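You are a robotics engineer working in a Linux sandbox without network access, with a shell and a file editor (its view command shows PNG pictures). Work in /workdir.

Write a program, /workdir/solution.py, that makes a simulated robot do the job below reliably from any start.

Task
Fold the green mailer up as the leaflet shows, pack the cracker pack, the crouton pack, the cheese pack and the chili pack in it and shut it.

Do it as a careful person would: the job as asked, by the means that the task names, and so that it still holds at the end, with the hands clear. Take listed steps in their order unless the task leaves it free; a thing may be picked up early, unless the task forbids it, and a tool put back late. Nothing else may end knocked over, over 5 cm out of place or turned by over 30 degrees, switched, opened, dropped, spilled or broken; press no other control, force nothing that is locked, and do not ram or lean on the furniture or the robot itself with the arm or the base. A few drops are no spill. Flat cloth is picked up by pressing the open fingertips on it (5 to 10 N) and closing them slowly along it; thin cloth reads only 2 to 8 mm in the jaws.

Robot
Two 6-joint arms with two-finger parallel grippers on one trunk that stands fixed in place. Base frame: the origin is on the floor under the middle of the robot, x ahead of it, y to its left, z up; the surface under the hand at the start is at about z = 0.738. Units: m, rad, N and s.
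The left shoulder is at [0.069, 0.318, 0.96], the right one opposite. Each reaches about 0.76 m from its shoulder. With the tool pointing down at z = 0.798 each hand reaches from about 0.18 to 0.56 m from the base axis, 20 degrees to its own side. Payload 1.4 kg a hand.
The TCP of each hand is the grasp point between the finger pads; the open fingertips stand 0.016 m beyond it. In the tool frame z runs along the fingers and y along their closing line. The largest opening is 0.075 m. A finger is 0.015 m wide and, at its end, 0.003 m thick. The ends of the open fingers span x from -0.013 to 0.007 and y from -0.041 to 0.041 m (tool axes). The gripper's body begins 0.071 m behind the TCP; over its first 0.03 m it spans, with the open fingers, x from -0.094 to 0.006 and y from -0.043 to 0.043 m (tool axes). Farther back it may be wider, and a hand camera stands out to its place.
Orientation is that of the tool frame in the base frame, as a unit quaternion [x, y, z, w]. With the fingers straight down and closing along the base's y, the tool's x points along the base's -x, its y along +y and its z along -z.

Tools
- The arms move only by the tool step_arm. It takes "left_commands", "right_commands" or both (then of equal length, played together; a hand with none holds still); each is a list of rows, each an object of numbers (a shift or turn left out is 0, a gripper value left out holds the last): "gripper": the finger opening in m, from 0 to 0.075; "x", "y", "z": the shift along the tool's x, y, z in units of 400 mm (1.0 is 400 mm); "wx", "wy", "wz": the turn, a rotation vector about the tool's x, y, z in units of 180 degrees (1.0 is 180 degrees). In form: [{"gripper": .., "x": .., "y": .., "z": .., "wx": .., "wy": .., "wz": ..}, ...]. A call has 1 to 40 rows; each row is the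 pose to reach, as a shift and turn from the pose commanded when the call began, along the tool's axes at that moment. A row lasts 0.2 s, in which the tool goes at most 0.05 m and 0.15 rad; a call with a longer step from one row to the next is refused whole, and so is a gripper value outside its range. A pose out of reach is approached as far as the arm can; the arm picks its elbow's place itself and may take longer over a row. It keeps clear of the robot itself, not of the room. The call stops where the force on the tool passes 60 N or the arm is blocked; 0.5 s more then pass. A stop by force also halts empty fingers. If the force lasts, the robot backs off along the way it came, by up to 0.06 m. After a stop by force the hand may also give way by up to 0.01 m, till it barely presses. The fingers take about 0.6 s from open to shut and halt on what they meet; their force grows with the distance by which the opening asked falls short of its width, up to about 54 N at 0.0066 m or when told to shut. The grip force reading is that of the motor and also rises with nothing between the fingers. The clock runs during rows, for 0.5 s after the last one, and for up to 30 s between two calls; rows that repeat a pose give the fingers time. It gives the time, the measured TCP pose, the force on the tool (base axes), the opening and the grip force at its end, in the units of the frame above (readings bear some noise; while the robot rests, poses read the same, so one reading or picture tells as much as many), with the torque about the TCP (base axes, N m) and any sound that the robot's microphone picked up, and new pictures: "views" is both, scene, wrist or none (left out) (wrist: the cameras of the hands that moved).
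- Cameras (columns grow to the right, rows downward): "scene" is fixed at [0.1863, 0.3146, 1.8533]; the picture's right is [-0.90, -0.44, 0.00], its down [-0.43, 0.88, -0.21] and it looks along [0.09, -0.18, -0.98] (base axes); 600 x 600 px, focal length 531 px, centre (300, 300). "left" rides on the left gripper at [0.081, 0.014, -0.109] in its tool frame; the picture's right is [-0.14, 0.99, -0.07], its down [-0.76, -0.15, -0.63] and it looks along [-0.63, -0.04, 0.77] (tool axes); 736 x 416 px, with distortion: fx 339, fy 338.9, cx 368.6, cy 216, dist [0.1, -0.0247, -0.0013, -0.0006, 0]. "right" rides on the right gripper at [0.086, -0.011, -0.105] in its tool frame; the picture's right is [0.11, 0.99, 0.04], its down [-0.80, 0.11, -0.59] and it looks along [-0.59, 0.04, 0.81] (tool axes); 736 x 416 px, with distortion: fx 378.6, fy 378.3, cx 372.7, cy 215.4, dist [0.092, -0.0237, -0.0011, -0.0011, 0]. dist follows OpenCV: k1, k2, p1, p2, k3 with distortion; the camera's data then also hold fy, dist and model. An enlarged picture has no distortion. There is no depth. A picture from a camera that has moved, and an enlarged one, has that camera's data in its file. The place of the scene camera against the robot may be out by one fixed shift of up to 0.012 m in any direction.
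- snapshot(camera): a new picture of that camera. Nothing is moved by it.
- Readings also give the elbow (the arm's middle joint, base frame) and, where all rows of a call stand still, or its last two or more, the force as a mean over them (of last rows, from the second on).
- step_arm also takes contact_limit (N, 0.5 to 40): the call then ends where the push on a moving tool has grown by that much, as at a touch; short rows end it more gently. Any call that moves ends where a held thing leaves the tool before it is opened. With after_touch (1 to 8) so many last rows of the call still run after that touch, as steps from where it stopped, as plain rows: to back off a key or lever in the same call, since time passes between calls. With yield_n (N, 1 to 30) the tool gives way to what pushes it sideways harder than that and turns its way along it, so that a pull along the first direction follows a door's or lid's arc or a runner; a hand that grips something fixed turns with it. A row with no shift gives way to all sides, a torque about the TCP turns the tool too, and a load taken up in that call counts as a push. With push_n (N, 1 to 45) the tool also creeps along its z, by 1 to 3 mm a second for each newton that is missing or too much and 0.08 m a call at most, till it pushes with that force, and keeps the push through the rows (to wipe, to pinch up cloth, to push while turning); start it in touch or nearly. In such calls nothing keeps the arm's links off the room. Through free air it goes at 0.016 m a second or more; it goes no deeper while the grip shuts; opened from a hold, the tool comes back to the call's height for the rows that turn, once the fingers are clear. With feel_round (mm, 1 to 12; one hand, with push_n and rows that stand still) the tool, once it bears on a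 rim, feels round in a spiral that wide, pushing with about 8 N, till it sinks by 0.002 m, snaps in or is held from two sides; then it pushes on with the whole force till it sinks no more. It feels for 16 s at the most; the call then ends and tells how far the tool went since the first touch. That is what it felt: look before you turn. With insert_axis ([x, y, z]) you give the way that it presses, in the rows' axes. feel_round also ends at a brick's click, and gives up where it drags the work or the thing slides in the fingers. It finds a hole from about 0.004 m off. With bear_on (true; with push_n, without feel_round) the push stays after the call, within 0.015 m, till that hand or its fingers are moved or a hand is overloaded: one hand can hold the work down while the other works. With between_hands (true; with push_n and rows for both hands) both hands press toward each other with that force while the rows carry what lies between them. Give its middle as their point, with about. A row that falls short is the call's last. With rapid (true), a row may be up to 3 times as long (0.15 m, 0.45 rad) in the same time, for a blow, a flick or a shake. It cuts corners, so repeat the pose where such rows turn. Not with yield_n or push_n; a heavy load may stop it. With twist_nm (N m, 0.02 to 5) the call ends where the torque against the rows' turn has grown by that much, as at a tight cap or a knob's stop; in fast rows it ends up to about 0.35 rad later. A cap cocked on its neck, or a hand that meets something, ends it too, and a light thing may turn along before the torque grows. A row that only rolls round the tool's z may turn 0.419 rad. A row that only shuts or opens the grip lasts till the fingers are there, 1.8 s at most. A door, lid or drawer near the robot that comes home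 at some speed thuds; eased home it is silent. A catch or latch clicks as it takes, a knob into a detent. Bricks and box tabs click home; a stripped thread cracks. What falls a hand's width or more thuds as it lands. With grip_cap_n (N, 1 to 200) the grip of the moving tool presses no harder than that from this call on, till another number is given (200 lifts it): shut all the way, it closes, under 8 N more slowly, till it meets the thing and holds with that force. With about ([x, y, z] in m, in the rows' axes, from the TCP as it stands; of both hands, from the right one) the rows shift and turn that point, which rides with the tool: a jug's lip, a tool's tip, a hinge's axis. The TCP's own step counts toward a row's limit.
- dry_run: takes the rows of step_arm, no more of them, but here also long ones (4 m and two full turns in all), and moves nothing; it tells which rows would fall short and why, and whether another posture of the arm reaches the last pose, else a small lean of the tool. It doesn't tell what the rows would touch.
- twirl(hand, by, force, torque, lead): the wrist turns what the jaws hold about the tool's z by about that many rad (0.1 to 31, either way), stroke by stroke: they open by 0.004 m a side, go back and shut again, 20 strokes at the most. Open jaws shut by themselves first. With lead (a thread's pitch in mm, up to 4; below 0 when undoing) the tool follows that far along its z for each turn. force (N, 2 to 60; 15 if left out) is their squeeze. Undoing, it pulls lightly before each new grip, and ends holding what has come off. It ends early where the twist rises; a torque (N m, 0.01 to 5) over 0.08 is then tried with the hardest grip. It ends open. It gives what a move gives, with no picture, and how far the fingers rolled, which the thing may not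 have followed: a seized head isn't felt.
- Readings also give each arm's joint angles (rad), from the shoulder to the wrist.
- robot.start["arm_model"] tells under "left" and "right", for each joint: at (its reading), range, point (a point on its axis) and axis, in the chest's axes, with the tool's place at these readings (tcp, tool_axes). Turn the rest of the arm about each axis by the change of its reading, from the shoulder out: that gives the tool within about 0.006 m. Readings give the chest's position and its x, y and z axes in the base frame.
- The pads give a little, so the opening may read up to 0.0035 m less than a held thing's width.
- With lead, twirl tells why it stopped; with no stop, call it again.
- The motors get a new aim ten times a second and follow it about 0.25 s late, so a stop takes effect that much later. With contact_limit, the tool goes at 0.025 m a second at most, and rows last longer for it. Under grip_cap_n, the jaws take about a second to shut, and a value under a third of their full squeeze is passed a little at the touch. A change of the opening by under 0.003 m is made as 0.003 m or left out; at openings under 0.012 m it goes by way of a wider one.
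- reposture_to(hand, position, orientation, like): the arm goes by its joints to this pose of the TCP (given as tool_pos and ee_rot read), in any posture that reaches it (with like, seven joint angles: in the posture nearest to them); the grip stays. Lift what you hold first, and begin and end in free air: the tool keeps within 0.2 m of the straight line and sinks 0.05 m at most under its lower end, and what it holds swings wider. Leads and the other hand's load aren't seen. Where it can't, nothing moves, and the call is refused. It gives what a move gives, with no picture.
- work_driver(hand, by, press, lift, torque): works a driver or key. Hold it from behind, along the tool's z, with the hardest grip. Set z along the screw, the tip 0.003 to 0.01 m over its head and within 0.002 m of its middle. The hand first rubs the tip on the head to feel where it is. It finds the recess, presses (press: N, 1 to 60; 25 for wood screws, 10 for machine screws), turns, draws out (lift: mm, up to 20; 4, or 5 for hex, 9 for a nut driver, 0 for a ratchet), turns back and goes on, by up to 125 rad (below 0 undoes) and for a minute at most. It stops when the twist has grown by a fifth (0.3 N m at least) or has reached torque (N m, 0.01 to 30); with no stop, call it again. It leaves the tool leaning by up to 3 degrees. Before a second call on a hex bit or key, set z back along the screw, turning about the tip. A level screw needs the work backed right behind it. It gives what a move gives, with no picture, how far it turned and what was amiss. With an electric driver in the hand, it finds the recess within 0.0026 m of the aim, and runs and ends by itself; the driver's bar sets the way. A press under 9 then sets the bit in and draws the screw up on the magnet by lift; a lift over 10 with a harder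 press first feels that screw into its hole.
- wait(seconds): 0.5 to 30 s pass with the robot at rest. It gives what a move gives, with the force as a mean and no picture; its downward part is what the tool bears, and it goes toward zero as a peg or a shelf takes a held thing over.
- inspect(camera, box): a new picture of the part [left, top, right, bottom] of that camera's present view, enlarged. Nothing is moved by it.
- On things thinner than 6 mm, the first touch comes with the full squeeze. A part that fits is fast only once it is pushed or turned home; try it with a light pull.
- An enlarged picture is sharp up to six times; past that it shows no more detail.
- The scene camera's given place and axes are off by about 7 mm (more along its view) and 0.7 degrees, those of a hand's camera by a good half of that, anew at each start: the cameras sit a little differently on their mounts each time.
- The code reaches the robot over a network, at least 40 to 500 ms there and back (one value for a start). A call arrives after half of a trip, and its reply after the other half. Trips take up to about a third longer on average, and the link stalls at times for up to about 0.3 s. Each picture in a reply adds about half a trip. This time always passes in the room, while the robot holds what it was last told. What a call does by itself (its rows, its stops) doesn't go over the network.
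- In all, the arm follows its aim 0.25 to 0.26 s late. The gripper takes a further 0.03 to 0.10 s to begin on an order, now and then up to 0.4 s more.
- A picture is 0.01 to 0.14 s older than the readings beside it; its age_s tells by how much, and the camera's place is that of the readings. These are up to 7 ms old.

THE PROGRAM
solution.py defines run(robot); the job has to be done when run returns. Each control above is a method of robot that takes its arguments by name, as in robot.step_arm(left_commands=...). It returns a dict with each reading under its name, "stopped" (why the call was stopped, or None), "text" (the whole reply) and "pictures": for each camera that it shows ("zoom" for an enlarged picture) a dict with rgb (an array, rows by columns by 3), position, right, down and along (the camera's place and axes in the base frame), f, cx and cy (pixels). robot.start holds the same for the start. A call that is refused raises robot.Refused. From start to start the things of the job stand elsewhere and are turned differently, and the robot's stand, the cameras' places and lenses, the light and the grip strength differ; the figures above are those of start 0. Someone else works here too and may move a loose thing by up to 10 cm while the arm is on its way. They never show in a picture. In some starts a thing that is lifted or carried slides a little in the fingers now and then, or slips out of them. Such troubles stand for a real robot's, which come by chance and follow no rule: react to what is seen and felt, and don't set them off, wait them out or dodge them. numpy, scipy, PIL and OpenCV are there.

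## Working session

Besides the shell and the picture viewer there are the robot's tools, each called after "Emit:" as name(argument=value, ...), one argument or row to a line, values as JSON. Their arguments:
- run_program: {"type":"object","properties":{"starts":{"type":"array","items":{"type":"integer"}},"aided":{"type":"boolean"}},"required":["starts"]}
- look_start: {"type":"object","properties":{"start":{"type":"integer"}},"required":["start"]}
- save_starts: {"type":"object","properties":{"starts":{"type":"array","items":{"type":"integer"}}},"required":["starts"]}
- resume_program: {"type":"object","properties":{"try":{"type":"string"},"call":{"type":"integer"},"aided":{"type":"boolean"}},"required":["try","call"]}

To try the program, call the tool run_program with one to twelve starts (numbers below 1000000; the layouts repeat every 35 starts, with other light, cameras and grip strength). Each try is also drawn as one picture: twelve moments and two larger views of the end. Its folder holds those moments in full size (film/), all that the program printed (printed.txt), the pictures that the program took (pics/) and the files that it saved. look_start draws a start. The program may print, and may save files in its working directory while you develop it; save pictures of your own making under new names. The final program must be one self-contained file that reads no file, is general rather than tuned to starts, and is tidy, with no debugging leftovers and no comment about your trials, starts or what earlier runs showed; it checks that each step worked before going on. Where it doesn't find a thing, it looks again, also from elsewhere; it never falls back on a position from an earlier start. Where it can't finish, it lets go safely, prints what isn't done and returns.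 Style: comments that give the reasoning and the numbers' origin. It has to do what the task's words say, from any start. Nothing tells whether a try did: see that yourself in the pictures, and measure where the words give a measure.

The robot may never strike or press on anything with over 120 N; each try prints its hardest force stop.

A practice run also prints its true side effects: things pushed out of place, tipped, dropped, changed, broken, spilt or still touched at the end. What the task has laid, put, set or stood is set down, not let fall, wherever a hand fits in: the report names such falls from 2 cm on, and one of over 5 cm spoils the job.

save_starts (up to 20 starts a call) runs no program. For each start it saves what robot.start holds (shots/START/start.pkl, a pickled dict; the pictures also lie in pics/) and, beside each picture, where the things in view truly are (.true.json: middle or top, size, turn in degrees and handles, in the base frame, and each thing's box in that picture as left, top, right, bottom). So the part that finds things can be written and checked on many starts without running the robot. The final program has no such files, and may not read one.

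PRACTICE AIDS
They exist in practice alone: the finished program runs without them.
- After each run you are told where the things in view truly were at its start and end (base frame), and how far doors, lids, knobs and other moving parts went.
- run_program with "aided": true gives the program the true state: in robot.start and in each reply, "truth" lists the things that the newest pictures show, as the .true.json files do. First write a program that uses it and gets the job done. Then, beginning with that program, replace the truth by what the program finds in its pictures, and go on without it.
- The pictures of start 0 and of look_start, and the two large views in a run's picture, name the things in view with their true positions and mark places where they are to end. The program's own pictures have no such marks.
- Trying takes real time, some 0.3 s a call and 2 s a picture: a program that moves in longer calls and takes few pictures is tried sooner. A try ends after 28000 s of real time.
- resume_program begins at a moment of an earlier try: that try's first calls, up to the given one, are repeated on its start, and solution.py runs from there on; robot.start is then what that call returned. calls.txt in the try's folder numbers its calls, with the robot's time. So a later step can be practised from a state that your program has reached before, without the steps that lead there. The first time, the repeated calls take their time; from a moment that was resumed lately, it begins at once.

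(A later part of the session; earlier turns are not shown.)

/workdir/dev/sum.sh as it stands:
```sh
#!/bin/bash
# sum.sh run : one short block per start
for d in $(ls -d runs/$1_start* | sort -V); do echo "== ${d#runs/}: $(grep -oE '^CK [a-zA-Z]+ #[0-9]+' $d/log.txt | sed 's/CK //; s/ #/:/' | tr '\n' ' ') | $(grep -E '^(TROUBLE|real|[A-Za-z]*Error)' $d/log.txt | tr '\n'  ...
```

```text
truly, parts that move: green mailer front wall turns from 90 (shut) to 0 (open) degrees: 0 at the start, 0 to 135.5 on the way, 89.2 at the end; green mailer left inner wall turns from 90 (shut) to 0 (open) degrees: 0 at the start, 0 to 111.8 on the way, 89.1 at the end; green mailer left wall top turns from 90 (shut) to 0 (open) degrees: 0 at the start, 0 to 98.4 on the way, 90.3 at the end; green mailer right front ear turns from 90 (shut) to 0 (open) degrees: -0 at the start, -2.2 to 161.8 on the way, 89.6 at the end; green mailer left outer wall turns from 90 (shut) to 0 (open) degrees: 0 at the start, 0 to 90.5 on the way, 89.6 at the end; green mailer left back ear turns from 90 (shut) to 0 (open) degrees: 0 at the start, 0 to 154.8 on the way, 89.6 at the end; green mailer left front ear turns from 90 (shut) to 0 (open) degrees: -0 at the start, -2.2 to 163.4 on the way, 89.6 at the end; green mailer left lid wing turns from 90 (shut) to 0 (open) degrees: 0 at the start, -0.1 to 95.8 on the way, 89 at the end

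start 76: the program ran to its end; ended at 1685 s after 789 calls; force stops 0; side effects: none; picture: runs/090_start76/film.png
truly, at the start (base frame, m): green mailer middle [0.36, 0.224, 0.745], turned -65.0 degrees; cracker pack middle [0.341, 0.625, 0.753], turned -138.0 degrees; green mailer inside top [0.364, 0.225, 0.747], turned -65.0 degrees; crouton pack middle [0.45, -0.117, 0.753], turned 95.0 degrees; cheese pack middle [0.394, 0.522, 0.752], turned 158.0 degrees; chili pack middle [0.35, -0.047, 0.752], turned -174.0 degrees; green mailer right front ear middle [0.33, 0.067, 0.745], turned to -0.0 degrees (shut 90.0, open 0.0); green mailer right wall top middle [0.432, 0.07, 0.745], turned to 0.0 degrees (shut 90.0, open 0.0); green mailer right outer wall middle [0.418, 0.102, 0.745], turned to 0.0 degrees (shut 90.0, open 0.0); green mailer right inner wall middle [0.447, 0.039, 0.745], turned to 0.0 degrees (shut 90.0, open 0.0); green mailer front wall middle [0.274, 0.183, 0.745], turned to 0.0 degrees (shut 90.0, open 0.0); green mailer left inner wall middle [0.273, 0.408, 0.745], turned to 0.0 degrees (shut 90.0, open 0.0); green mailer right back ear middle [0.5, 0.148, 0.745], turned to 0.0 degrees (shut 90.0, open 0.0); green mailer left wall top middle [0.288, 0.377, 0.745], turned to 0.0 degrees (shut 90.0, open 0.0); dome lid middle [0.301, 0.869, 0.752], turned 103.0 degrees; green mailer left outer wall middle [0.302, 0.346, 0.745], turned to 0.0 degrees (shut 90.0, open 0.0)
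truly, at the end (base frame, m): green mailer middle [0.468, -0.01, 0.745], turned -98.0 degrees; green mailer right wall top middle [0.453, -0.109, 0.808], turned to 93.9 degrees (shut 90.0, open 0.0); green mailer right front ear middle [0.418, -0.104, 0.776], turned to 89.6 degrees (shut 90.0, open 0.0); green mailer right outer wall middle [0.453, -0.112, 0.777], turned to 89.6 degrees (shut 90.0, open 0.0); green mailer right lid wing middle [0.455, -0.101, 0.782], turned to 89.0 degrees (shut 90.0, open 0.0); green mailer right inner wall middle [0.454, -0.105, 0.777], turned to 85.5 degrees (shut 90.0, open 0.0); green mailer left wall top middle [0.483, 0.089, 0.808], turned to 90.5 degrees (shut 90.0, open 0.0); green mailer front wall middle [0.404, 0.0, 0.776], turned to 89.4 degrees (shut 90.0, open 0.0); green mailer tuck flap middle [0.408, -0.001, 0.775], turned to 88.2 degrees (shut 90.0, open 0.0); green mailer lid middle [0.469, -0.01, 0.806], turned to 91.4 degrees (shut 90.0, open 0.0); green mailer left lid wing middle [0.482, 0.081, 0.782], turned to 89.0 degrees (shut 90.0, open 0.0); green mailer left outer wall middle [0.483, 0.093, 0.777], turned to 89.6 degrees (shut 90.0, open 0.0); green mailer left inner wall middle [0.482, 0.085, 0.777], turned to 88.9 degrees (shut 90.0, open 0.0); green mailer back wall middle [0.531, -0.019, 0.777], turned to 90.7 degrees (shut 90.0, open 0.0)
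truly, parts that move: green mailer right front ear turns from 90 (shut) to 0 (open) degrees: -0 at the start, -3.3 to 163 on the way, 89.6 at the end; green mailer right wall top turns from 90 (shut) to 0 (open) degrees: 0 at the start, 0 to 98.7 on the way, 93.9 at the end; green mailer right outer wall turns from 90 (shut) to 0 (open) degrees: 0 at the start, 0 to 90.4 on the way, 89.6 at the end; green mailer right inner wall turns from 90 (shut) to 0 (open) degrees: 0 at the start, 0 to 110.2 on the way, 85.5 at the end; green mailer front wall turns from 90 (shut) to 0 (open) degrees: 0 at the start, 0 to 136.2 on the way, 89.4 at the end; green mailer left inner wall turns from 90 (shut) to 0 (open) degrees: 0 at the start, 0 to 109.6 on the way, 88.9 at the end; green mailer right back ear turns from 90 (shut) to 0 (open) degrees: 0 at the start, 0 to 153.9 on the way, 89.6 at the end; green mailer left wall top turns from 90 (shut) to 0 (open) degrees: 0 at the start, 0 to 99 on the way, 90.5 at the end

start 77: the program ran to its end; ended at 1427 s after 795 calls; force stops 0; side effects: none; picture: runs/090_start77/film.png
truly, at the start (base frame, m): green mailer middle [0.343, 0.227, 0.733], turned -67.0 degrees; cracker pack middle [0.202, 0.55, 0.741], turned 14.0 degrees; green mailer inside top [0.347, 0.229, 0.735], turned -67.0 degrees; crouton pack middle [0.59, -0.014, 0.741], turned -62.0 degrees; cheese pack middle [0.442, 0.56, 0.741], turned -60.0 degrees; chili pack middle [0.425, -0.139, 0.739], turned 126.0 degrees; green mailer right front ear middle [0.307, 0.072, 0.733], turned to -0.0 degrees (shut 90.0, open 0.0); green mailer left back ear middle [0.38, 0.383, 0.733], turned to 0.0 degrees (shut 90.0, open 0.0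); green mailer left inner wall middle [0.263, 0.415, 0.733], turned to 0.0 degrees (shut 90.0, open 0.0); green mailer left wall top middle [0.277, 0.384, 0.733], turned to 0.0 degrees (shut 90.0, open 0.0); green mailer left outer wall middle [0.29, 0.352, 0.733], turned to 0.0 degrees (shut 90.0, open 0.0); green mailer left lid wing middle [0.474, 0.408, 0.733], turned to 0.0 degrees (shut 90.0, open 0.0); green mailer right wall top middle [0.41, 0.071, 0.733], turned to 0.0 degrees (shut 90.0, open 0.0); green mailer right inner wall middle [0.423, 0.039, 0.733], turned to 0.0 degrees (shut 90.0, open 0.0); green mailer right outer wall middle [0.396, 0.103, 0.733], turned to 0.0 degrees (shut 90.0, open 0.0); green mailer left front ear middle [0.206, 0.309, 0.733], turned to -0.0 degrees (shut 90.0, open 0.0)
truly, at the end (base frame, m): green mailer middle [0.44, -0.003, 0.733], turned -90.0 degrees; green mailer right wall top middle [0.439, -0.104, 0.796], turned to 90.2 degrees (shut 90.0, open 0.0); green mailer left wall top middle [0.44, 0.097, 0.796], turned to 90.8 degrees (shut 90.0, open 0.0); green mailer right lid wing middle [0.439, -0.096, 0.77], turned to 89.0 degrees (shut 90.0, open 0.0); green mailer right outer wall middle [0.439, -0.107, 0.765], turned to 89.6 degrees (shut 90.0, open 0.0); green mailer right inner wall middle [0.439, -0.1, 0.765], turned to 89.2 degrees (shut 90.0, open 0.0); green mailer left lid wing middle [0.44, 0.089, 0.77], turned to 89.0 degrees (shut 90.0, open 0.0); green mailer left outer wall middle [0.44, 0.1, 0.765], turned to 89.6 degrees (shut 90.0, open 0.0); green mailer left inner wall middle [0.44, 0.093, 0.765], turned to 88.6 degrees (shut 90.0, open 0.0); green mailer front wall middle [0.375, -0.003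, 0.764], turned to 89.3 degrees (shut 90.0, open 0.0); green mailer tuck flap middle [0.378, -0.003, 0.763], turned to 88.4 degrees (shut 90.0, open 0.0); green mailer lid middle [0.44, -0.003, 0.794], turned to 91.2 degrees (shut 90.0, open 0.0); green mailer back wall middle [0.503, -0.004, 0.765], turned to 91.0 degrees (shut 90.0, open 0.0)
truly, parts that move: green mailer right front ear turns from 90 (shut) to 0 (open) degrees: -0 at the start, -1.4 to 162.7 on the way, 89.6 at the end; green mailer left back ear turns from 90 (shut) to 0 (open) degrees: 0 at the start, 0 to 155.5 on the way, 89.6 at the end; green mailer left inner wall turns from 90 (shut) to 0 (open) degrees: 0 at the start, 0 to 110.4 on the way, 88.6 at the end; green mailer left wall top turns from 90 (shut) to 0 (open) degrees: 0 at the start, 0 to 99 on the way, 90.8 at the end; green mailer left outer wall turns from 90 (shut) to 0 (open) degrees: 0 at the start, 0 to 90.4 on the way, 89.6 at the end; green mailer left lid wing turns from 90 (shut) to 0 (open) degrees: 0 at the start, 0 to 95.6 on the way, 89 at the end; green mailer right wall top turns from 90 (shut) to 0 (open) degrees: 0 at the start, 0 to 99 on the way, 90.2 at the end; green mailer right inner wall turns from 90 (shut) to 0 (open) degrees: 0 at the start, 0 to 111 on the way, 89.2 at the end

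start 84: the program ran to its end; ended at 1588 s after 789 calls; force stops 0; side effects: none; picture: runs/090_start84/film.png
truly, at the start (base frame, m): green mailer middle [0.285, 0.151, 0.736], turned -93.0 degrees; cracker pack middle [0.417, -0.054, 0.743], turned -130.0 degrees; green mailer inside top [0.289, 0.151, 0.738], turned -93.0 degrees; crouton pack middle [0.522, 0.341, 0.743], turned -112.0 degrees; cheese pack middle [0.371, -0.203, 0.743], turned 132.0 degrees; chili pack middle [0.329, 0.488, 0.742], turned 67.0 degrees; green mailer left inner wall middle [0.297, 0.355, 0.736], turned to 0.0 degrees (shut 90.0, open 0.0); green mailer left wall top middle [0.295, 0.321, 0.736], turned to 0.0 degrees (shut 90.0, open 0.0); green mailer left outer wall middle [0.293, 0.286, 0.736], turned to 0.0 degrees (shut 90.0, open 0.0); green mailer left back ear middle [0.387, 0.274, 0.736], turned to 0.0 degrees (shut 90.0, open 0.0); green mailer left front ear middle [0.199, 0.285, 0.736], turned to -0.0 degrees (shut 90.0, open 0.0); green mailer left lid wing middle [0.482, 0.255, 0.736], turned to 0.0 degrees (shut 90.0, open 0.0); green mailer back wall middle [0.38, 0.145, 0.736], turned to -0.0 degrees (shut 90.0, open 0.0); green mailer front wall middle [0.19, 0.157, 0.736], turned to 0.0 degrees (shut 90.0, open 0.0); green mailer lid middle [0.474, 0.14, 0.736], turned to -0.0 degrees (shut 90.0, open 0.0); green mailer right inner wall middle [0.273, -0.053, 0.736], turned to 0.0 degrees (shut 90.0, open 0.0)
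truly, at the end (base frame, m): green mailer middle [0.465, -0.009, 0.736], turned -96.0 degrees; green mailer right wall top middle [0.454, -0.108, 0.799], turned to 92.2 degrees (shut 90.0, open 0.0); green mailer right lid wing middle [0.454, -0.101, 0.773], turned to 88.4 degrees (shut 90.0, open 0.0); green mailer right outer wall middle [0.453, -0.112, 0.768], turned to 89.6 degrees (shut 90.0, open 0.0); green mailer right inner wall middle [0.454, -0.105, 0.768], turned to 87.7 degrees (shut 90.0, open 0.0); green mailer left wall top middle [0.476, 0.091, 0.799], turned to 90.4 degrees (shut 90.0, open 0.0); green mailer front wall middle [0.401, -0.002, 0.768], turned to 89.3 degrees (shut 90.0, open 0.0); green mailer tuck flap middle [0.404, -0.002, 0.767], turned to 88.4 degrees (shut 90.0, open 0.0); green mailer left lid wing middle [0.475, 0.083, 0.773], turned to 89.0 degrees (shut 90.0, open 0.0); green mailer lid middle [0.465, -0.009, 0.797], turned to 91.1 degrees (shut 90.0, open 0.0); green mailer left outer wall middle [0.476, 0.094, 0.768], turned to 89.6 degrees (shut 90.0, open 0.0); green mailer left inner wall middle [0.475, 0.087, 0.768], turned to 89.0 degrees (shut 90.0, open 0.0); green mailer back wall middle [0.528, -0.016, 0.768], turned to 91.0 degrees (shut 90.0, open 0.0)
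truly, parts that move: green mailer left inner wall turns from 90 (shut) to 0 (open) degrees: 0 at the start, 0 to 109.4 on the way, 89 at the end; green mailer left wall top turns from 90 (shut) to 0 (open) degrees: 0 at the start, 0 to 98.7 on the way, 90.4 at the end; green mailer left outer wall turns from 90 (shut) to 0 (open) degrees: 0 at the start, 0 to 90.4 on the way, 89.6 at the end; green mailer left back ear turns from 90 (shut) to 0 (open) degrees: 0 at the start, 0 to 158 on the way, 89.6 at the end; green mailer left front ear turns from 90 (shut) to 0 (open) degrees: -0 at the start, -0.6 to 160.6 on the way, 89.6 at the end; green mailer left lid wing turns from 90 (shut) to 0 (open) degrees: 0 at the start, 0 to 96.6 on the way, 89 at the end; green mailer back wall turns from 90 (shut) to 0 (open) degrees: -0 at the start, -0.2 to 91.2 on the way, 91 at the end; green mailer front wall turns from 90 (shut) to 0 (open) degrees: 0 at the start, 0 to 134.4 on the way, 89.3 at the end

start 86: the program ran to its end; ended at 1684 s after 1037 calls; force stops 0; side effects: tb chili broken; picture: runs/090_start86/film.png
truly, at the start (base frame, m): green mailer middle [0.312, 0.136, 0.74], turned -101.0 degrees; cracker pack middle [0.366, -0.297, 0.747], turned -48.0 degrees; green mailer inside top [0.316, 0.136, 0.741], turned -101.0 degrees; crouton pack middle [0.381, 0.626, 0.747], turned 43.0 degrees; cheese pack middle [0.371, -0.161, 0.747], turned -171.0 degrees; chili pack middle [0.429, 0.488, 0.746], turned 34.0 degrees; green mailer right outer wall middle [0.286, 0.004, 0.74], turned to 0.0 degrees (shut 90.0, open 0.0); green mailer right wall top middle [0.279, -0.03, 0.74], turned to 0.0 degrees (shut 90.0, open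 0.0); green mailer right inner wall middle [0.272, -0.064, 0.74], turned to 0.0 degrees (shut 90.0, open 0.0); green mailer right front ear middle [0.195, 0.028, 0.74], turned to -0.0 degrees (shut 90.0, open 0.0); green mailer right back ear middle [0.379, -0.008, 0.74], turned to 0.0 degrees (shut 90.0, open 0.0); green mailer front wall middle [0.218, 0.155, 0.74], turned to 0.0 degrees (shut 90.0, open 0.0); green mailer left front ear middle [0.244, 0.281, 0.74], turned to -0.0 degrees (shut 90.0, open 0.0); green mailer back wall middle [0.406, 0.118, 0.74], turned to -0.0 degrees (shut 90.0, open 0.0); green mailer left outer wall middle [0.338, 0.269, 0.74], turned to 0.0 degrees (shut 90.0, open 0.0); green mailer left wall top middle [0.345, 0.303, 0.74], turned to 0.0 degrees (shut 90.0, open 0.0)
truly, at the end (base frame, m): green mailer middle [0.399, 0.008, 0.74], turned -87.0 degrees; cracker pack middle [0.434, -0.032, 0.75], turned 94.0 degrees; green mailer inside top [0.403, 0.008, 0.741], turned -87.0 degrees; crouton pack middle [0.43, 0.052, 0.75], turned -86.0 degrees; cheese pack middle [0.474, -0.333, 0.747], turned 175.0 degrees; chili pack middle [0.427, 0.487, 0.746], turned 33.0 degrees; green mailer right wall top middle [0.404, -0.092, 0.803], turned to 90.5 degrees (shut 90.0, open 0.0); green mailer right lid wing middle [0.47, -0.104, 0.866], turned to 4.4 degrees (shut 90.0, open 0.0); green mailer right outer wall middle [0.404, -0.095, 0.771], turned to 89.6 degrees (shut 90.0, open 0.0); green mailer tuck flap middle [0.468, 0.012, 0.955], turned to -1.0 degrees (shut 90.0, open 0.0); green mailer front wall middle [0.334, 0.005, 0.771], turned to 89.3 degrees (shut 90.0, open 0.0); green mailer lid middle [0.465, 0.012, 0.865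], turned to -0.5 degrees (shut 90.0, open 0.0); green mailer back wall middle [0.463, 0.012, 0.771], turned to 89.0 degrees (shut 90.0, open 0.0); green mailer left wall top middle [0.393, 0.108, 0.803], turned to 91.3 degrees (shut 90.0, open 0.0); green mailer left inner wall middle [0.394, 0.104, 0.772], turned to 88.1 degrees (shut 90.0, open 0.0); dome lid middle [0.343, 0.84, 0.747], turned 40.0 degrees
truly, parts that move: green mailer right outer wall turns from 90 (shut) to 0 (open) degrees: 0 at the start, 0 to 90.4 on the way, 89.6 at the end; green mailer right wall top turns from 90 (shut) to 0 (open) degrees: 0 at the start, 0 to 98.8 on the way, 90.5 at the end; green mailer right inner wall turns from 90 (shut) to 0 (open) degrees: 0 at the start, 0 to 110.6 on the way, 88.8 at the end; green mailer right front ear turns from 90 (shut) to 0 (open) degrees: -0 at the start, -0.3 to 164 on the way, 89.6 at the end; green mailer right back ear turns from 90 (shut) to 0 (open) degrees: 0 at the start, 0 to 156.3 on the way, 89.6 at the end; green mailer front wall turns from 90 (shut) to 0 (open) degrees: 0 at the start, 0 to 134.2 on the way, 89.3 at the end; green mailer left front ear turns from 90 (shut) to 0 (open) degrees: -0 at the start, -0.3 to 156.5 on the way, 89.6 at the end; green mailer back wall turns from 90 (shut) to 0 (open) degrees: -0 at the start, -0 to 89 on the way, 89 at the end

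start 88: the program ran to its end; ended at 1516 s after 822 calls; force stops 0; side effects: none; picture: runs/090_start88/film.png
truly, at the start (base frame, m): green mailer middle [0.3, 0.134, 0.746], turned -110.0 degrees; cracker pack middle [0.409, 0.478, 0.753], turned -153.0 degrees; green mailer inside top [0.304, 0.133, 0.747], turned -110.0 degrees; crouton pack middle [0.243, 0.411, 0.753], turned 7.0 degrees; cheese pack middle [0.297, -0.129, 0.752], turned -26.0 degrees; chili pack middle [0.425, -0.137, 0.753], turned 80.0 degrees; green mailer right outer wall middle [0.254, 0.007, 0.746], turned to 0.0 degrees (shut 90.0, open 0.0); green mailer left front ear middle [0.256, 0.287, 0.746], turned to -0.0 degrees (shut 90.0, open 0.0); green mailer right wall top middle [0.242, -0.025, 0.746], turned to 0.0 degrees (shut 90.0, open 0.0); green mailer right back ear middle [0.345, -0.019, 0.746], turned to 0.0 degrees (shut 90.0, open 0.0); green mailer right inner wall middle [0.23, -0.058, 0.746], turned to 0.0 degrees (shut 90.0, open 0.0); green mailer left outer wall middle [0.346, 0.261, 0.746], turned to 0.0 degrees (shut 90.0, open 0.0); green mailer left wall top middle [0.358, 0.294, 0.746], turned to 0.0 degrees (shut 90.0, open 0.0); green mailer left inner wall middle [0.37, 0.326, 0.746], turned to 0.0 degrees (shut 90.0, open 0.0); green mailer back wall middle [0.39, 0.101, 0.746], turned to -0.0 degrees (shut 90.0, open 0.0); green mailer front wall middle [0.211, 0.167, 0.746], turned to 0.0 degrees (shut 90.0, open 0.0)
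truly, at the end (base frame, m): green mailer middle [0.465, -0.009, 0.746], turned -129.0 degrees; green mailer right wall top middle [0.401, -0.087, 0.808], turned to 93.9 degrees (shut 90.0, open 0.0); green mailer right outer wall middle [0.399, -0.089, 0.777], turned to 89.6 degrees (shut 90.0, open 0.0); green mailer right lid wing middle [0.406, -0.081, 0.783], turned to 89.0 degrees (shut 90.0, open 0.0); green mailer right inner wall middle [0.404, -0.084, 0.777], turned to 85.4 degrees (shut 90.0, open 0.0); green mailer front wall middle [0.415, 0.031, 0.777], turned to 89.4 degrees (shut 90.0, open 0.0); green mailer tuck flap middle [0.417, 0.03, 0.776], turned to 88.4 degrees (shut 90.0, open 0.0); green mailer lid middle [0.465, -0.009, 0.806], turned to 91.2 degrees (shut 90.0, open 0.0); green mailer left wall top middle [0.528, 0.069, 0.809], turned to 90.5 degrees (shut 90.0, open 0.0); green mailer left lid wing middle [0.523, 0.063, 0.783], turned to 89.0 degrees (shut 90.0, open 0.0); green mailer left inner wall middle [0.525, 0.066, 0.778], turned to 88.8 degrees (shut 90.0, open 0.0); green mailer left outer wall middle [0.53, 0.071, 0.777], turned to 89.6 degrees (shut 90.0, open 0.0); green mailer back wall middle [0.514, -0.049, 0.777], turned to 91.0 degrees (shut 90.0, open 0.0)
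truly, parts that move: green mailer right outer wall turns from 90 (shut) to 0 (open) degrees: 0 at the start, 0 to 90.4 on the way, 89.6 at the end; green mailer left front ear turns from 90 (shut) to 0 (open) degrees: -0 at the start, -0.3 to 161 on the way, 89.6 at the end; green mailer right wall top turns from 90 (shut) to 0 (open) degrees: 0 at the start, 0 to 98.8 on the way, 93.9 at the end; green mailer right back ear turns from 90 (shut) to 0 (open) degrees: 0 at the start, 0 to 155.9 on the way, 89.6 at the end; green mailer right inner wall turns from 90 (shut) to 0 (open) degrees: 0 at the start, 0 to 110.8 on the way, 85.4 at the end; green mailer left outer wall turns from 90 (shut) to 0 (open) degrees: 0 at the start, 0 to 90.4 on the way, 89.6 at the end; green mailer left wall top turns from 90 (shut) to 0 (open) degrees: 0 at the start, 0 to 99 on the way, 90.5 at the end; green mailer left inner wall turns from 90 (shut) to 0 (open) degrees: 0 at the start, 0 to 110.9 on the way, 88.8 at the end
```

```bash
cd /workdir && bash dev/sum.sh 090
```

```text
== 090_start70: survey:73 laid:204 beL:235 beR:266 fw:308 feL:332 feR:354 lsL:377 lsR:401  | TROUBLE the left wall's tabs won't click home real 1457 cpu 48 MB 307 
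 61 left hand out of reach, approached as far as the arm can: row 1 (r; LIMIT 111 left 0  go;
== 090_start71: survey:74 laid:198 beL:228 beR:272 fw:323 feL:348 feR:371 lsL:410 lsR:437 lw:504 tray:524 packed:695  | TROUBLE the lid won't stay shut real 2649 cpu 79 MB 318 
 56 left hand out of reach, approached as far as the arm can: row 23 (; 59 left hand out of reach, approached as far as the arm can: row 2 (r; LIMIT 803 left 0  side_views; LIMIT 812 left 0  go; 812 left hand out of reach, approached as far as the arm can: row 3 (; LIMIT 814 left 0  go;
== 090_start72: survey:85 laid:272 beL:303 beR:332 fw:372 feL:396 feR:419 lsL:444 lsR:468 lw:528 tray:549 packed:714 shut:812  | real 1901 cpu 65 MB 337 
 LIMIT 207 left 0  go; LIMIT 222 right 2  go; LIMIT 237 left 0  go;
== 090_start74: survey:71 laid:215 beL:245 beR:276 fw:320 feL:343 feR:366 lsL:392 lsR:419 lw:485 tray:509 packed:677 shut:774  | real 1989 cpu 60 MB 320 

== 090_start75: survey:83 laid:244 beL:274 beR:306 fw:357 feL:380 feR:404 lsL:429 lsR:455 lw:513 tray:534 packed:721 shut:813  | real 1875 cpu 64 MB 333 
 LIMIT 162 right 2  go;
== 090_start76: survey:101 laid:225 beL:256 beR:286 fw:336 feL:361 feR:386 lsL:410 lsR:435 lw:502 tray:522 packed:683 shut:789  | real 2153 cpu 67 MB 321 
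 151 (right hand): the held thing left the tool; the commanded pose is; LIMIT 175 left 2  go; LIMIT 194 left 2  go;
== 090_start77: survey:65 laid:195 beL:227 beR:260 fw:300 feL:321 feR:343 lsL:366 lsR:389 lw:449 tray:471 packed:702 shut:795  | real 1844 cpu 60 MB 308 
 LIMIT 96 right 2  go; LIMIT 105 right 0  go;
== 090_start84: survey:65 laid:253 beL:285 beR:316 fw:358 feL:380 feR:404 lsL:429 lsR:453 lw:512 tray:534 packed:697 shut:789  | real 2003 cpu 64 MB 338 
 LIMIT 130 left 0  go;
== 090_start86: survey:65 laid:156 beL:187 beR:230 fw:273 feL:299 feR:324 lsL:348 lsR:371 lw:433 tray:454  | TROUBLE a pack won't be picked up real 1761 cpu 53 MB 331 
 LIMIT 97 left 0  go;
== 090_start87: survey:65 laid:288 beL:332 beR:365 fw:419 feL:444 feR:467 lsL:505 lsR:530 lw:599 tray:620 packed:843 shut:994  | real 2522 cpu 74 MB 322 
 106 (left hand): the held thing left the tool; the commanded pose is ; LIMIT 211 left 2  go; LIMIT 216 right 0  go; LIMIT 238 left 0  go; LIMIT 250 left 0  go; 691 (left hand): the held thing left the tool; the commanded pose is ;
== 090_start88: survey:83 laid:244 beL:278 beR:311 fw:352 feL:375 feR:398 lsL:422 lsR:446 lw:507 tray:528 packed:695 shut:822  | real 2034 cpu 62 MB 327 
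 547 (left hand): the held thing left the tool; the commanded pose is ; 635 (right hand): the held thing left the tool; the commanded pose is; LIMIT 809 left 0  side_views; LIMIT 818 left 0  side_views;
```

```bash
cd /workdir && cat dev/sec.sh; T=1 W=190 bash dev/sec.sh 090_70 lsR END | head -70
```

```text
#!/bin/bash
# sec.sh run_start from to : part of a log
sed -n "/CK $2 /,/CK $3 /p" runs/${1/_/_start}/log.txt | sed 's/out of reach, approached as far as the arm can//; s/the commanded pose is now the measured one//' | (if [ -n "$T" ]; then sed -E 's/ (bw|fw|[lr](be|fe|iw|ow|wt))=[-0-9?\/]*//g'; else cat; fi) | (if [ -n "$K" ]; then sed -E "s/ ($K)=[-0-9?\/]*//g"; else cat; fi) | grep -vE "${V:-^REAL}" | cut -c1-${W:-150}
CK lsR #401 t=808 est(353.8 12.1 -93.0) d(-5.8 0.9 -1.4 1.0) tilt0 
LOOK 0.9s #404 t=809 est(354.2 12.3 -92.9) d(-6.2 0.7 -1.4 0.9) tilt0 
 #408 back_wall:10 l tip[-101 93 36] off[-1 1 1] w30 F[0.1 -0.1 -0.7] d(-0 -6 1) llw=12
 #409 pinch:3 l tip[-101 93 36] off[-1 1 1] w2 F[0.2 -0.1 -0.6] d(-0 -6 -0) llw=12
 #410 back_wall:16 l tip[-101 94 35] off[-1 1 0] w2 F[0.1 -0.2 -4.2] d(-0 -6 -0) llw=12
 #414 back_wall:10 r tip[99 93 35] off[-1 1 0] w30 F[-0.1 0.1 -2.2] d(-0 -6 -0) llw=12 rlw=12
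 #415 pinch:3 r tip[100 93 34] off[0 0 -1] w2 F[-0.2 0.1 -1.7] d(-0 -6 -0) llw=12 rlw=12
 #416 back_wall:16 r tip[100 93 33] off[0 0 -2] w2 F[-0.1 0.1 -5.2] d(-0 -6 -0) llw=12 rlw=12
 #417 back_wall:20 l tip[-100 66 46] off[0 0 1] w2 F[0.1 0.7 -4.3] d(-0 -6 -0) llw=12 rlw=12
 #418 back_wall:13 l tip[-102 76 52] off[-2 -1 -1] w30 F[0.1 -0.1 1.6] d(-0 -6 -0) llw=12 rlw=12
 #419 pinch:3 l tip[-101 76 52] off[-1 -1 -1] w2 F[-0.2 -0.1 2. ] d(-0 -6 -0) llw=12 rlw=12
 #420 back_wall:16 l tip[-101 77 51] off[-1 0 -2] w2 F[-0. -0.1 -3.2] d(-0 -6 -0) llw=12 rlw=12
 #421 back_wall:13 r tip[100 76 51] off[0 -1 -2] w30 F[-0. 0.1 0.7] d(-0 -6 -0) llw=12 rlw=12
 #422 pinch:3 r tip[100 77 52] off[0 1 -2] w2 F[-0.1 -0. -0.2] d(-0 -6 1) llw=12 rlw=12
 #423 back_wall:16 r tip[100 78 51] off[0 1 -2] w2 F[0. -0. -3.8] d(-0 -6 1) llw=12 rlw=12
 #424 back_wall:20 l tip[-109 16 51] off[-9 -26 0] w2 F[1.4 8.6 -12.7] d(-12 -44 -1) llw=12 rlw=12
 #425 back_wall:13 l tip[-102 38 49] off[-2 -2 -1] w30 F[-0.1 -0.5 1.8] d(-12 -43 -1) llw=6 rlw=12
 #426 pinch:3 l tip[-108 37 49] off[-8 -3 -1] w2 F[0.9 -0.3 1.1] d(-12 -43 -1) llw=7 rlw=12
 #427 back_wall:16 l tip[-107 36 48] off[-7 -4 -1] w2 F[0.9 0.1 -3.8] d(-12 -43 -1) llw=7 rlw=12
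 #428 back_wall:13 r tip[103 35 47] off[3 -5 -3] w30 F[-0.4 0.9 -0.7] d(-12 -43 -1) llw=8
 #429 pinch:3 r tip[95 36 47] off[-5 -4 -2] w2 F[1. 0.4 0.7] d(-9 -43 -1) llw=8 rlw=3
 #430 back_wall:16 r tip[95 36 46] off[-5 -4 -4] w2 F[0.9 0.6 -3.6] d(-8 -43 -1) llw=8 rlw=3
 #431 back_wall:20 l tip[-105 29 49] off[-5 -3 4] w2 F[1.2 3.1 -7.8] d(-8 -43 -1) llw=8 rlw=3
 #432 back_wall:24 l tip[-105 35 47] off[-5 5 4] w3 F[0.9 -0.5 -7.2] d(-8 -43 -1) llw=8 rlw=8
 #433 back_wall:24 l tip[-105 35 48] off[-5 5 4] w2 F[0.9 -0.5 -5.6] d(-8 -43 -1) llw=8 rlw=8
 #434 pin_ears:20 r tip[92 24 7] off[-7 -15 -6] w30 F[1. 6.1 -12.7] d(-8 -42 -1) llw=8
 #435 ease_back:9 r tip[92 24 7] off[-7 -14 -9] w30 F[1.6 4.9 -10.9] d(-8 -42 -1) llw=8
 #436 ease_back:9 r tip[95 24 7] off[-4 -14 -13] w30 F[1.8 2.6 -7.9] d(-8 -42 -1) llw=8
 #437 ease_back:9 r tip[99 24 8] off[0 -14 -15] w30 F[1.1 1.8 -7. ] d(-8 -42 -1) llw=8
 #438 ease_back:9 r tip[104 23 8] off[5 -14 -19] w30 F[0.9 -0.4 -3.9] d(-8 -42 -1) llw=8
 #439 ease_back:9 r tip[105 20 8] off[6 -15 -22] w30 F[1.1 -1.5 -0.6] d(-8 -42 -1) llw=8
 #440 ease_back:9 l tip[-105 37 48] off[-5 6 3] w2 F[1. -0.7 -5.7] d(-8 -42 -1) llw=8
 #441 ease_back:9 l tip[-105 38 47] off[-5 5 2] w2 F[0.7 -1.8 -4.6] d(-8 -42 -1) llw=8
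 #442 pinch:3 r tip[96 19 9] off[-3 -16 -21] w2 F[4.4 -2.7 3.7] d(-8 -43 -1) llw=8
 #443 let_go:4 l tip[-106 40 47] off[-2 1 -1] w25 F[0.3 -0.7 0.8] d(-8 -43 -1) llw=8
LOOK 0.5s #447 t=891 est(358.4 5.6 -91.2) d(-6.4 2.4 -1.4 0.2) tilt0 l=-2/0 rlw=8/0 
 #449 let_go:4 r tip[97 60 9] off[-4 2 1] w25 F[0.4 -0.2 -0. ] d(-1 -5 0) rlw=8
LOOK 1.1s #454 t=901 est(359.6 5.2 -91.2) d(-6.6 1.8 -1.4 0.2) tilt0 
 #460 back_wall:10 l tip[-99 86 55] off[1 1 4] w31 F[0.1 -0. -1.5] d(-2 -7 0) llw=8
 #461 pinch:3 l tip[-100 86 55] off[0 1 4] w2 F[0.3 -0.1 -1.2] d(-2 -8 0) llw=8
 #462 back_wall:16 l tip[-101 86 54] off[-1 2 3] w2 F[0.3 -0.1 -5.3] d(-2 -8 0) llw=8
 #468 back_wall:10 r tip[99 87 55] off[-1 2 5] w31 F[-0.2 -0.1 -2.1] d(-2 -8 0) llw=8 rlw=8
 #469 pinch:3 r tip[100 87 55] off[0 2 4] w2 F[-0.1 -0.1 -1.6] d(-2 -8 0) llw=8 rlw=8
 #470 back_wall:16 r tip[100 87 54] off[0 2 3] w2 F[-0.1 0.1 -5.8] d(-2 -8 0) llw=8 rlw=8
 #471 back_wall:20 l tip[-105 27 58] off[-5 -25 5] w2 F[1.6 10.7 -16.6] d(-6 -42 -1) llw=8 rlw=8
 #472 back_wall:13 l tip[-101 48 55] off[-1 0 2] w30 F[0.1 -0.2 0.3] d(-6 -42 0) llw=8 rlw=8
 #473 pinch:3 l tip[-104 47 55] off[-4 -1 2] w2 F[0.7 0.2 -1. ] d(-6 -42 0) llw=8 rlw=8
 #474 back_wall:16 l tip[-103 47 55] off[-3 -1 2] w2 F[0.6 0.2 -4.9] d(-6 -42 0) llw=8 rlw=8
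 #475 back_wall:13 r tip[100 49 56] off[0 1 3] w30 F[-0.1 -0.1 -0.2] d(-6 -42 0) llw=8 rlw=8
 #476 pinch:3 r tip[97 48 57] off[-3 0 4] w2 F[0.3 0.8 -2. ] d(-6 -42 0) llw=8 l=-1 rlw=8
 #477 back_wall:16 r tip[97 48 56] off[-3 0 3] w2 F[0.3 0.9 -5.8] d(-6 -42 0) llw=8 l=-1 rlw=8
 #478 back_wall:20 l tip[-103 29 57] off[-3 -3 12] w2 F[1.9 6.3 -13.5] d(-6 -42 0) llw=8 rlw=8
 #479 back_wall:24 l tip[-102 43 56] off[-2 13 13] w3 F[1.3 -0.3 -9.2] d(-6 -41 0) llw=8 rlw=8
 #480 back_wall:24 l tip[-102 44 56] off[-2 14 13] w2 F[1.3 -0.5 -7.5] d(-6 -42 0) llw=8 rlw=8
 #481 pin_ears:20 r tip[98 28 7] off[-1 -11 -6] w30 F[0.4 3.5 -10. ] d(-6 -41 0) llw=8
 #482 ease_back:9 r tip[98 28 7] off[-1 -11 -9] w30 F[1.1 1.7 -8.1] d(-6 -41 0) llw=8
 #483 ease_back:9 r tip[101 27 7] off[2 -11 -12] w30 F[1. -0.2 -5.6] d(-6 -41 0) llw=8
 #484 ease_back:9 r tip[104 25 8] off[5 -12 -15] w30 F[0.8 -0.9 -3.6] d(-6 -41 0) llw=8
 #485 ease_back:9 r tip[106 23 8] off[7 -14 -18] w30 F[0.8 -1.5 -1.9] d(-6 -41 0) llw=8
 #486 ease_back:9 l tip[-102 44 56] off[-2 13 11] w2 F[1.2 -0.9 -7.5] d(-5 -42 0) llw=8
 #487 ease_back:9 l tip[-102 47 55] off[-2 14 10] w2 F[1.1 -1.3 -6.6] d(-5 -42 0) llw=8
 #488 pinch:3 r tip[98 22 9] off[-1 -14 -18] w2 F[3.5 -2.7 1.7] d(-5 -42 0) llw=8
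 #489 let_go:4 l tip[-104 49 56] off[-1 2 1] w25 F[0.2 -0.5 0.5] d(-5 -42 0) llw=8
LOOK 0.5s #493 t=971 est(359.1 2.7 -90.5) d(-6.1 2.3 -1.4 0.5) tilt0 l=-1/0 rlw=8/0 
 #495 let_go:4 r tip[98 61 10] off[-2 2 2] w25 F[0.2 -0.4 0.3] d(-2 -6 0) rlw=8
LOOK 1.3s #500 t=981 est(359.7 3.5 -90.4) d(-6.7 1.5 -1.4 0.4) tilt0 
 #504 back_wall:10 l tip[-100 83 52] off[0 1 0] w30 F[-0.1 -0.1 0.5] d(-1 -7 0) llw=8
 #505 pinch:3 l tip[-100 82 52] off[0 0 0] w2 F[0. -0. 0.1] d(-1 -7 0) llw=8
 #506 back_wall:16 l tip[-99 82 51] off[1 0 -1] w2 F[-0. -0. -3.8] d(-1 -7 0) llw=8
 #510 back_wall:10 r tip[100 82 52] off[0 0 0] w30 F[0.1 -0. 0.4] d(-1 -7 0) llw=8 rlw=8
```

```bash
cd /workdir && sed -n '/CK lsR/,/#447/p' runs/090_start70/log.txt | grep -E "CK|LOOK|#(417|423|424|431|434) " | cut -c1-230; grep -E "^table" runs/090_start70/log.txt | cut -c1-100; ls runs/090_start70/ov_4*; for r in 087_start35 090_start84 090_start86 090_start88; do grep -E "^table" runs/$r/log.txt | cut -c1-60;  grep -E "CK lsR|back_wall:20" runs/$r/log.txt | cut -c1-140; done
```

```text
CK lsR #401 t=808 est(353.8 12.1 -93.0) d(-5.8 0.9 -1.4 1.0) tilt0 fw=78/77 lfe=91/91 lbe=?/91 low=18/17 rfe=89/89 rbe=89/90 row=18/18 
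LOOK 0.9s #404 t=809 est(354.2 12.3 -92.9) d(-6.2 0.7 -1.4 0.9) tilt0 fw=78/76 bw=?/2 lfe=91/91 lbe=?/91 low=18/15 lwt=0/5 liw=0/3 rfe=89/89 rbe=89/90 row=18/15 rwt=0/4 riw=0/3 
 #417 back_wall:20 l tip[-100 66 46] off[0 0 1] w2 F[0.1 0.7 -4.3] d(-0 -6 -0) lbe=90 lfe=91 llw=12 low=18 rbe=90 rfe=89 rlw=12 row=18
 #423 back_wall:16 r tip[100 78 51] off[0 1 -2] w2 F[0. -0. -3.8] d(-0 -6 1) bw=37 lbe=90 lfe=91 llw=12 low=18 rbe=90 rlw=12 row=18
 #424 back_wall:20 l tip[-109 16 51] off[-9 -26 0] w2 F[1.4 8.6 -12.7] d(-12 -44 -1) lbe=92 lfe=91 llw=12 low=18 rbe=86 rfe=89 rlw=12 row=18
 #431 back_wall:20 l tip[-105 29 49] off[-5 -3 4] w2 F[1.2 3.1 -7.8] d(-8 -43 -1) lbe=92 lfe=91 llw=8 low=18 rbe=88 rfe=89 rlw=3 row=18
 #434 pin_ears:20 r tip[92 24 7] off[-7 -15 -6] w30 F[1. 6.1 -12.7] d(-8 -42 -1) bw=70 lbe=92 lfe=91 llw=8 low=18 rbe=88 rfe=90
LOOK 0.5s #447 t=891 est(358.4 5.6 -91.2) d(-6.4 2.4 -1.4 0.2) tilt0 fw=78/76 bw=67/67 l=-2/0 lfe=?/91 lbe=91/91 low=?/15 lwt=?/5 liw=?/3 rfe=90/89 rbe=87/90 row=8/15 rwt=0/4 riw=0/3 rlw=8/0 
table yaw 0 edge 175 leaflet 670 goal 350 0 -90 packs [array([252., 606.,  67.,  75.,  48.]), array(
runs/090_start70/ov_400_look.jpg
runs/090_start70/ov_404_look.jpg
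runs/090_start70/ov_447_look.jpg
runs/090_start70/ov_454_look.jpg
runs/090_start70/ov_493_look.jpg
table yaw 9 edge 184 leaflet 655 goal 340 0 -90 packs [array
CK lsR #453 t=925 est(348.6 5.2 -89.3) d(7.4 4.8 -0.3 1.3) tilt0 fw=78/77 lfe=90/88 lbe=90/93 low=18/18 rfe=90/88 rbe=89/90 row=18/18 
 #470 back_wall:20 l tip[-99 65 47] off[1 1 1] w2 F[0.7 2.4 -6.1] d(-4 6 1) bw=40 lbe=90 lfe=90 llw=7 low=18 rbe=90 rfe=90 rlw=7 row=18
 #477 back_wall:20 l tip[-99 39 51] off[1 -1 2] w2 F[0.4 2.2 -6. ] d(-7 3 0) lbe=91 lfe=90 llw=7 low=18 rbe=89 rfe=90 rlw=7 row=18
 #484 back_wall:20 l tip[-101 35 45] off[-1 3 0] w2 F[0.3 0. -3.5] d(-7 7 0) lbe=91 lfe=90 llw=4 low=18 rbe=90 rfe=90 rlw=4 row=18
table yaw -4 edge 170 leaflet 660 goal 340 0 -90 packs [arra
CK lsR #371 t=693 est(355.6 10.1 -89.9) d(-3.6 9.9 0.1 1.9) tilt0 fw=78/76 lfe=88/85 lbe=90/92 low=18/17 rfe=92/94 rbe=?/91 row=19/17 
 #388 back_wall:20 l tip[-100 68 46] off[0 1 0] w2 F[0.1 0.5 -3.8] d(-11 -4 2) lbe=90 lfe=88 llw=8 low=18 rbe=89 rfe=92 rlw=8 row=18
 #395 back_wall:20 l tip[-103 43 52] off[-3 -3 0] w2 F[0.2 0.6 -3.4] d(-15 -7 2) lbe=90 lfe=88 llw=8 low=18 rbe=89 rfe=92 rlw=8 row=18
 #402 back_wall:20 l tip[-101 34 46] off[-1 2 1] w2 F[0.2 0.2 -4.2] d(-14 -5 2) lbe=91 lfe=88 llw=4 low=18 rbe=89 rfe=92 rlw=4 row=18
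table yaw 4 edge 157 leaflet 650 goal 335 0 -90 packs [array
CK lsR #446 t=822 est(347.5 -5.6 -91.3) d(0.5 -5.4 -0.9 -0.7) tilt0 fw=78/76 lfe=90/88 lbe=?/89 low=19/16 rfe=90/87 rbe=90/90 row=19/18 
 #464 back_wall:20 l tip[-101 66 46] off[-1 0 0] w2 F[0.1 0.2 -2.6] d(4 2 -1) lbe=90 lfe=90 llw=8 low=18 rbe=90 rfe=90 rlw=6 row=18
 #471 back_wall:20 l tip[-100 43 49] off[0 1 -1] w2 F[0.2 0.7 -3.5] d(6 3 -1) lbe=90 lfe=90 llw=8 low=18 rbe=90 rfe=90 rlw=6 row=18
 #478 back_wall:20 l tip[-99 33 42] off[1 1 -2] w2 F[-0.2 -0.6 -2.2] d(6 6 -1) lbe=90 lfe=90 llw=7 low=18 rbe=90 rfe=90 rlw=6 row=18grep: runs/087_start35/log.txt: No such file or directory
grep: runs/087_start35/log.txt: No such file or directory
```

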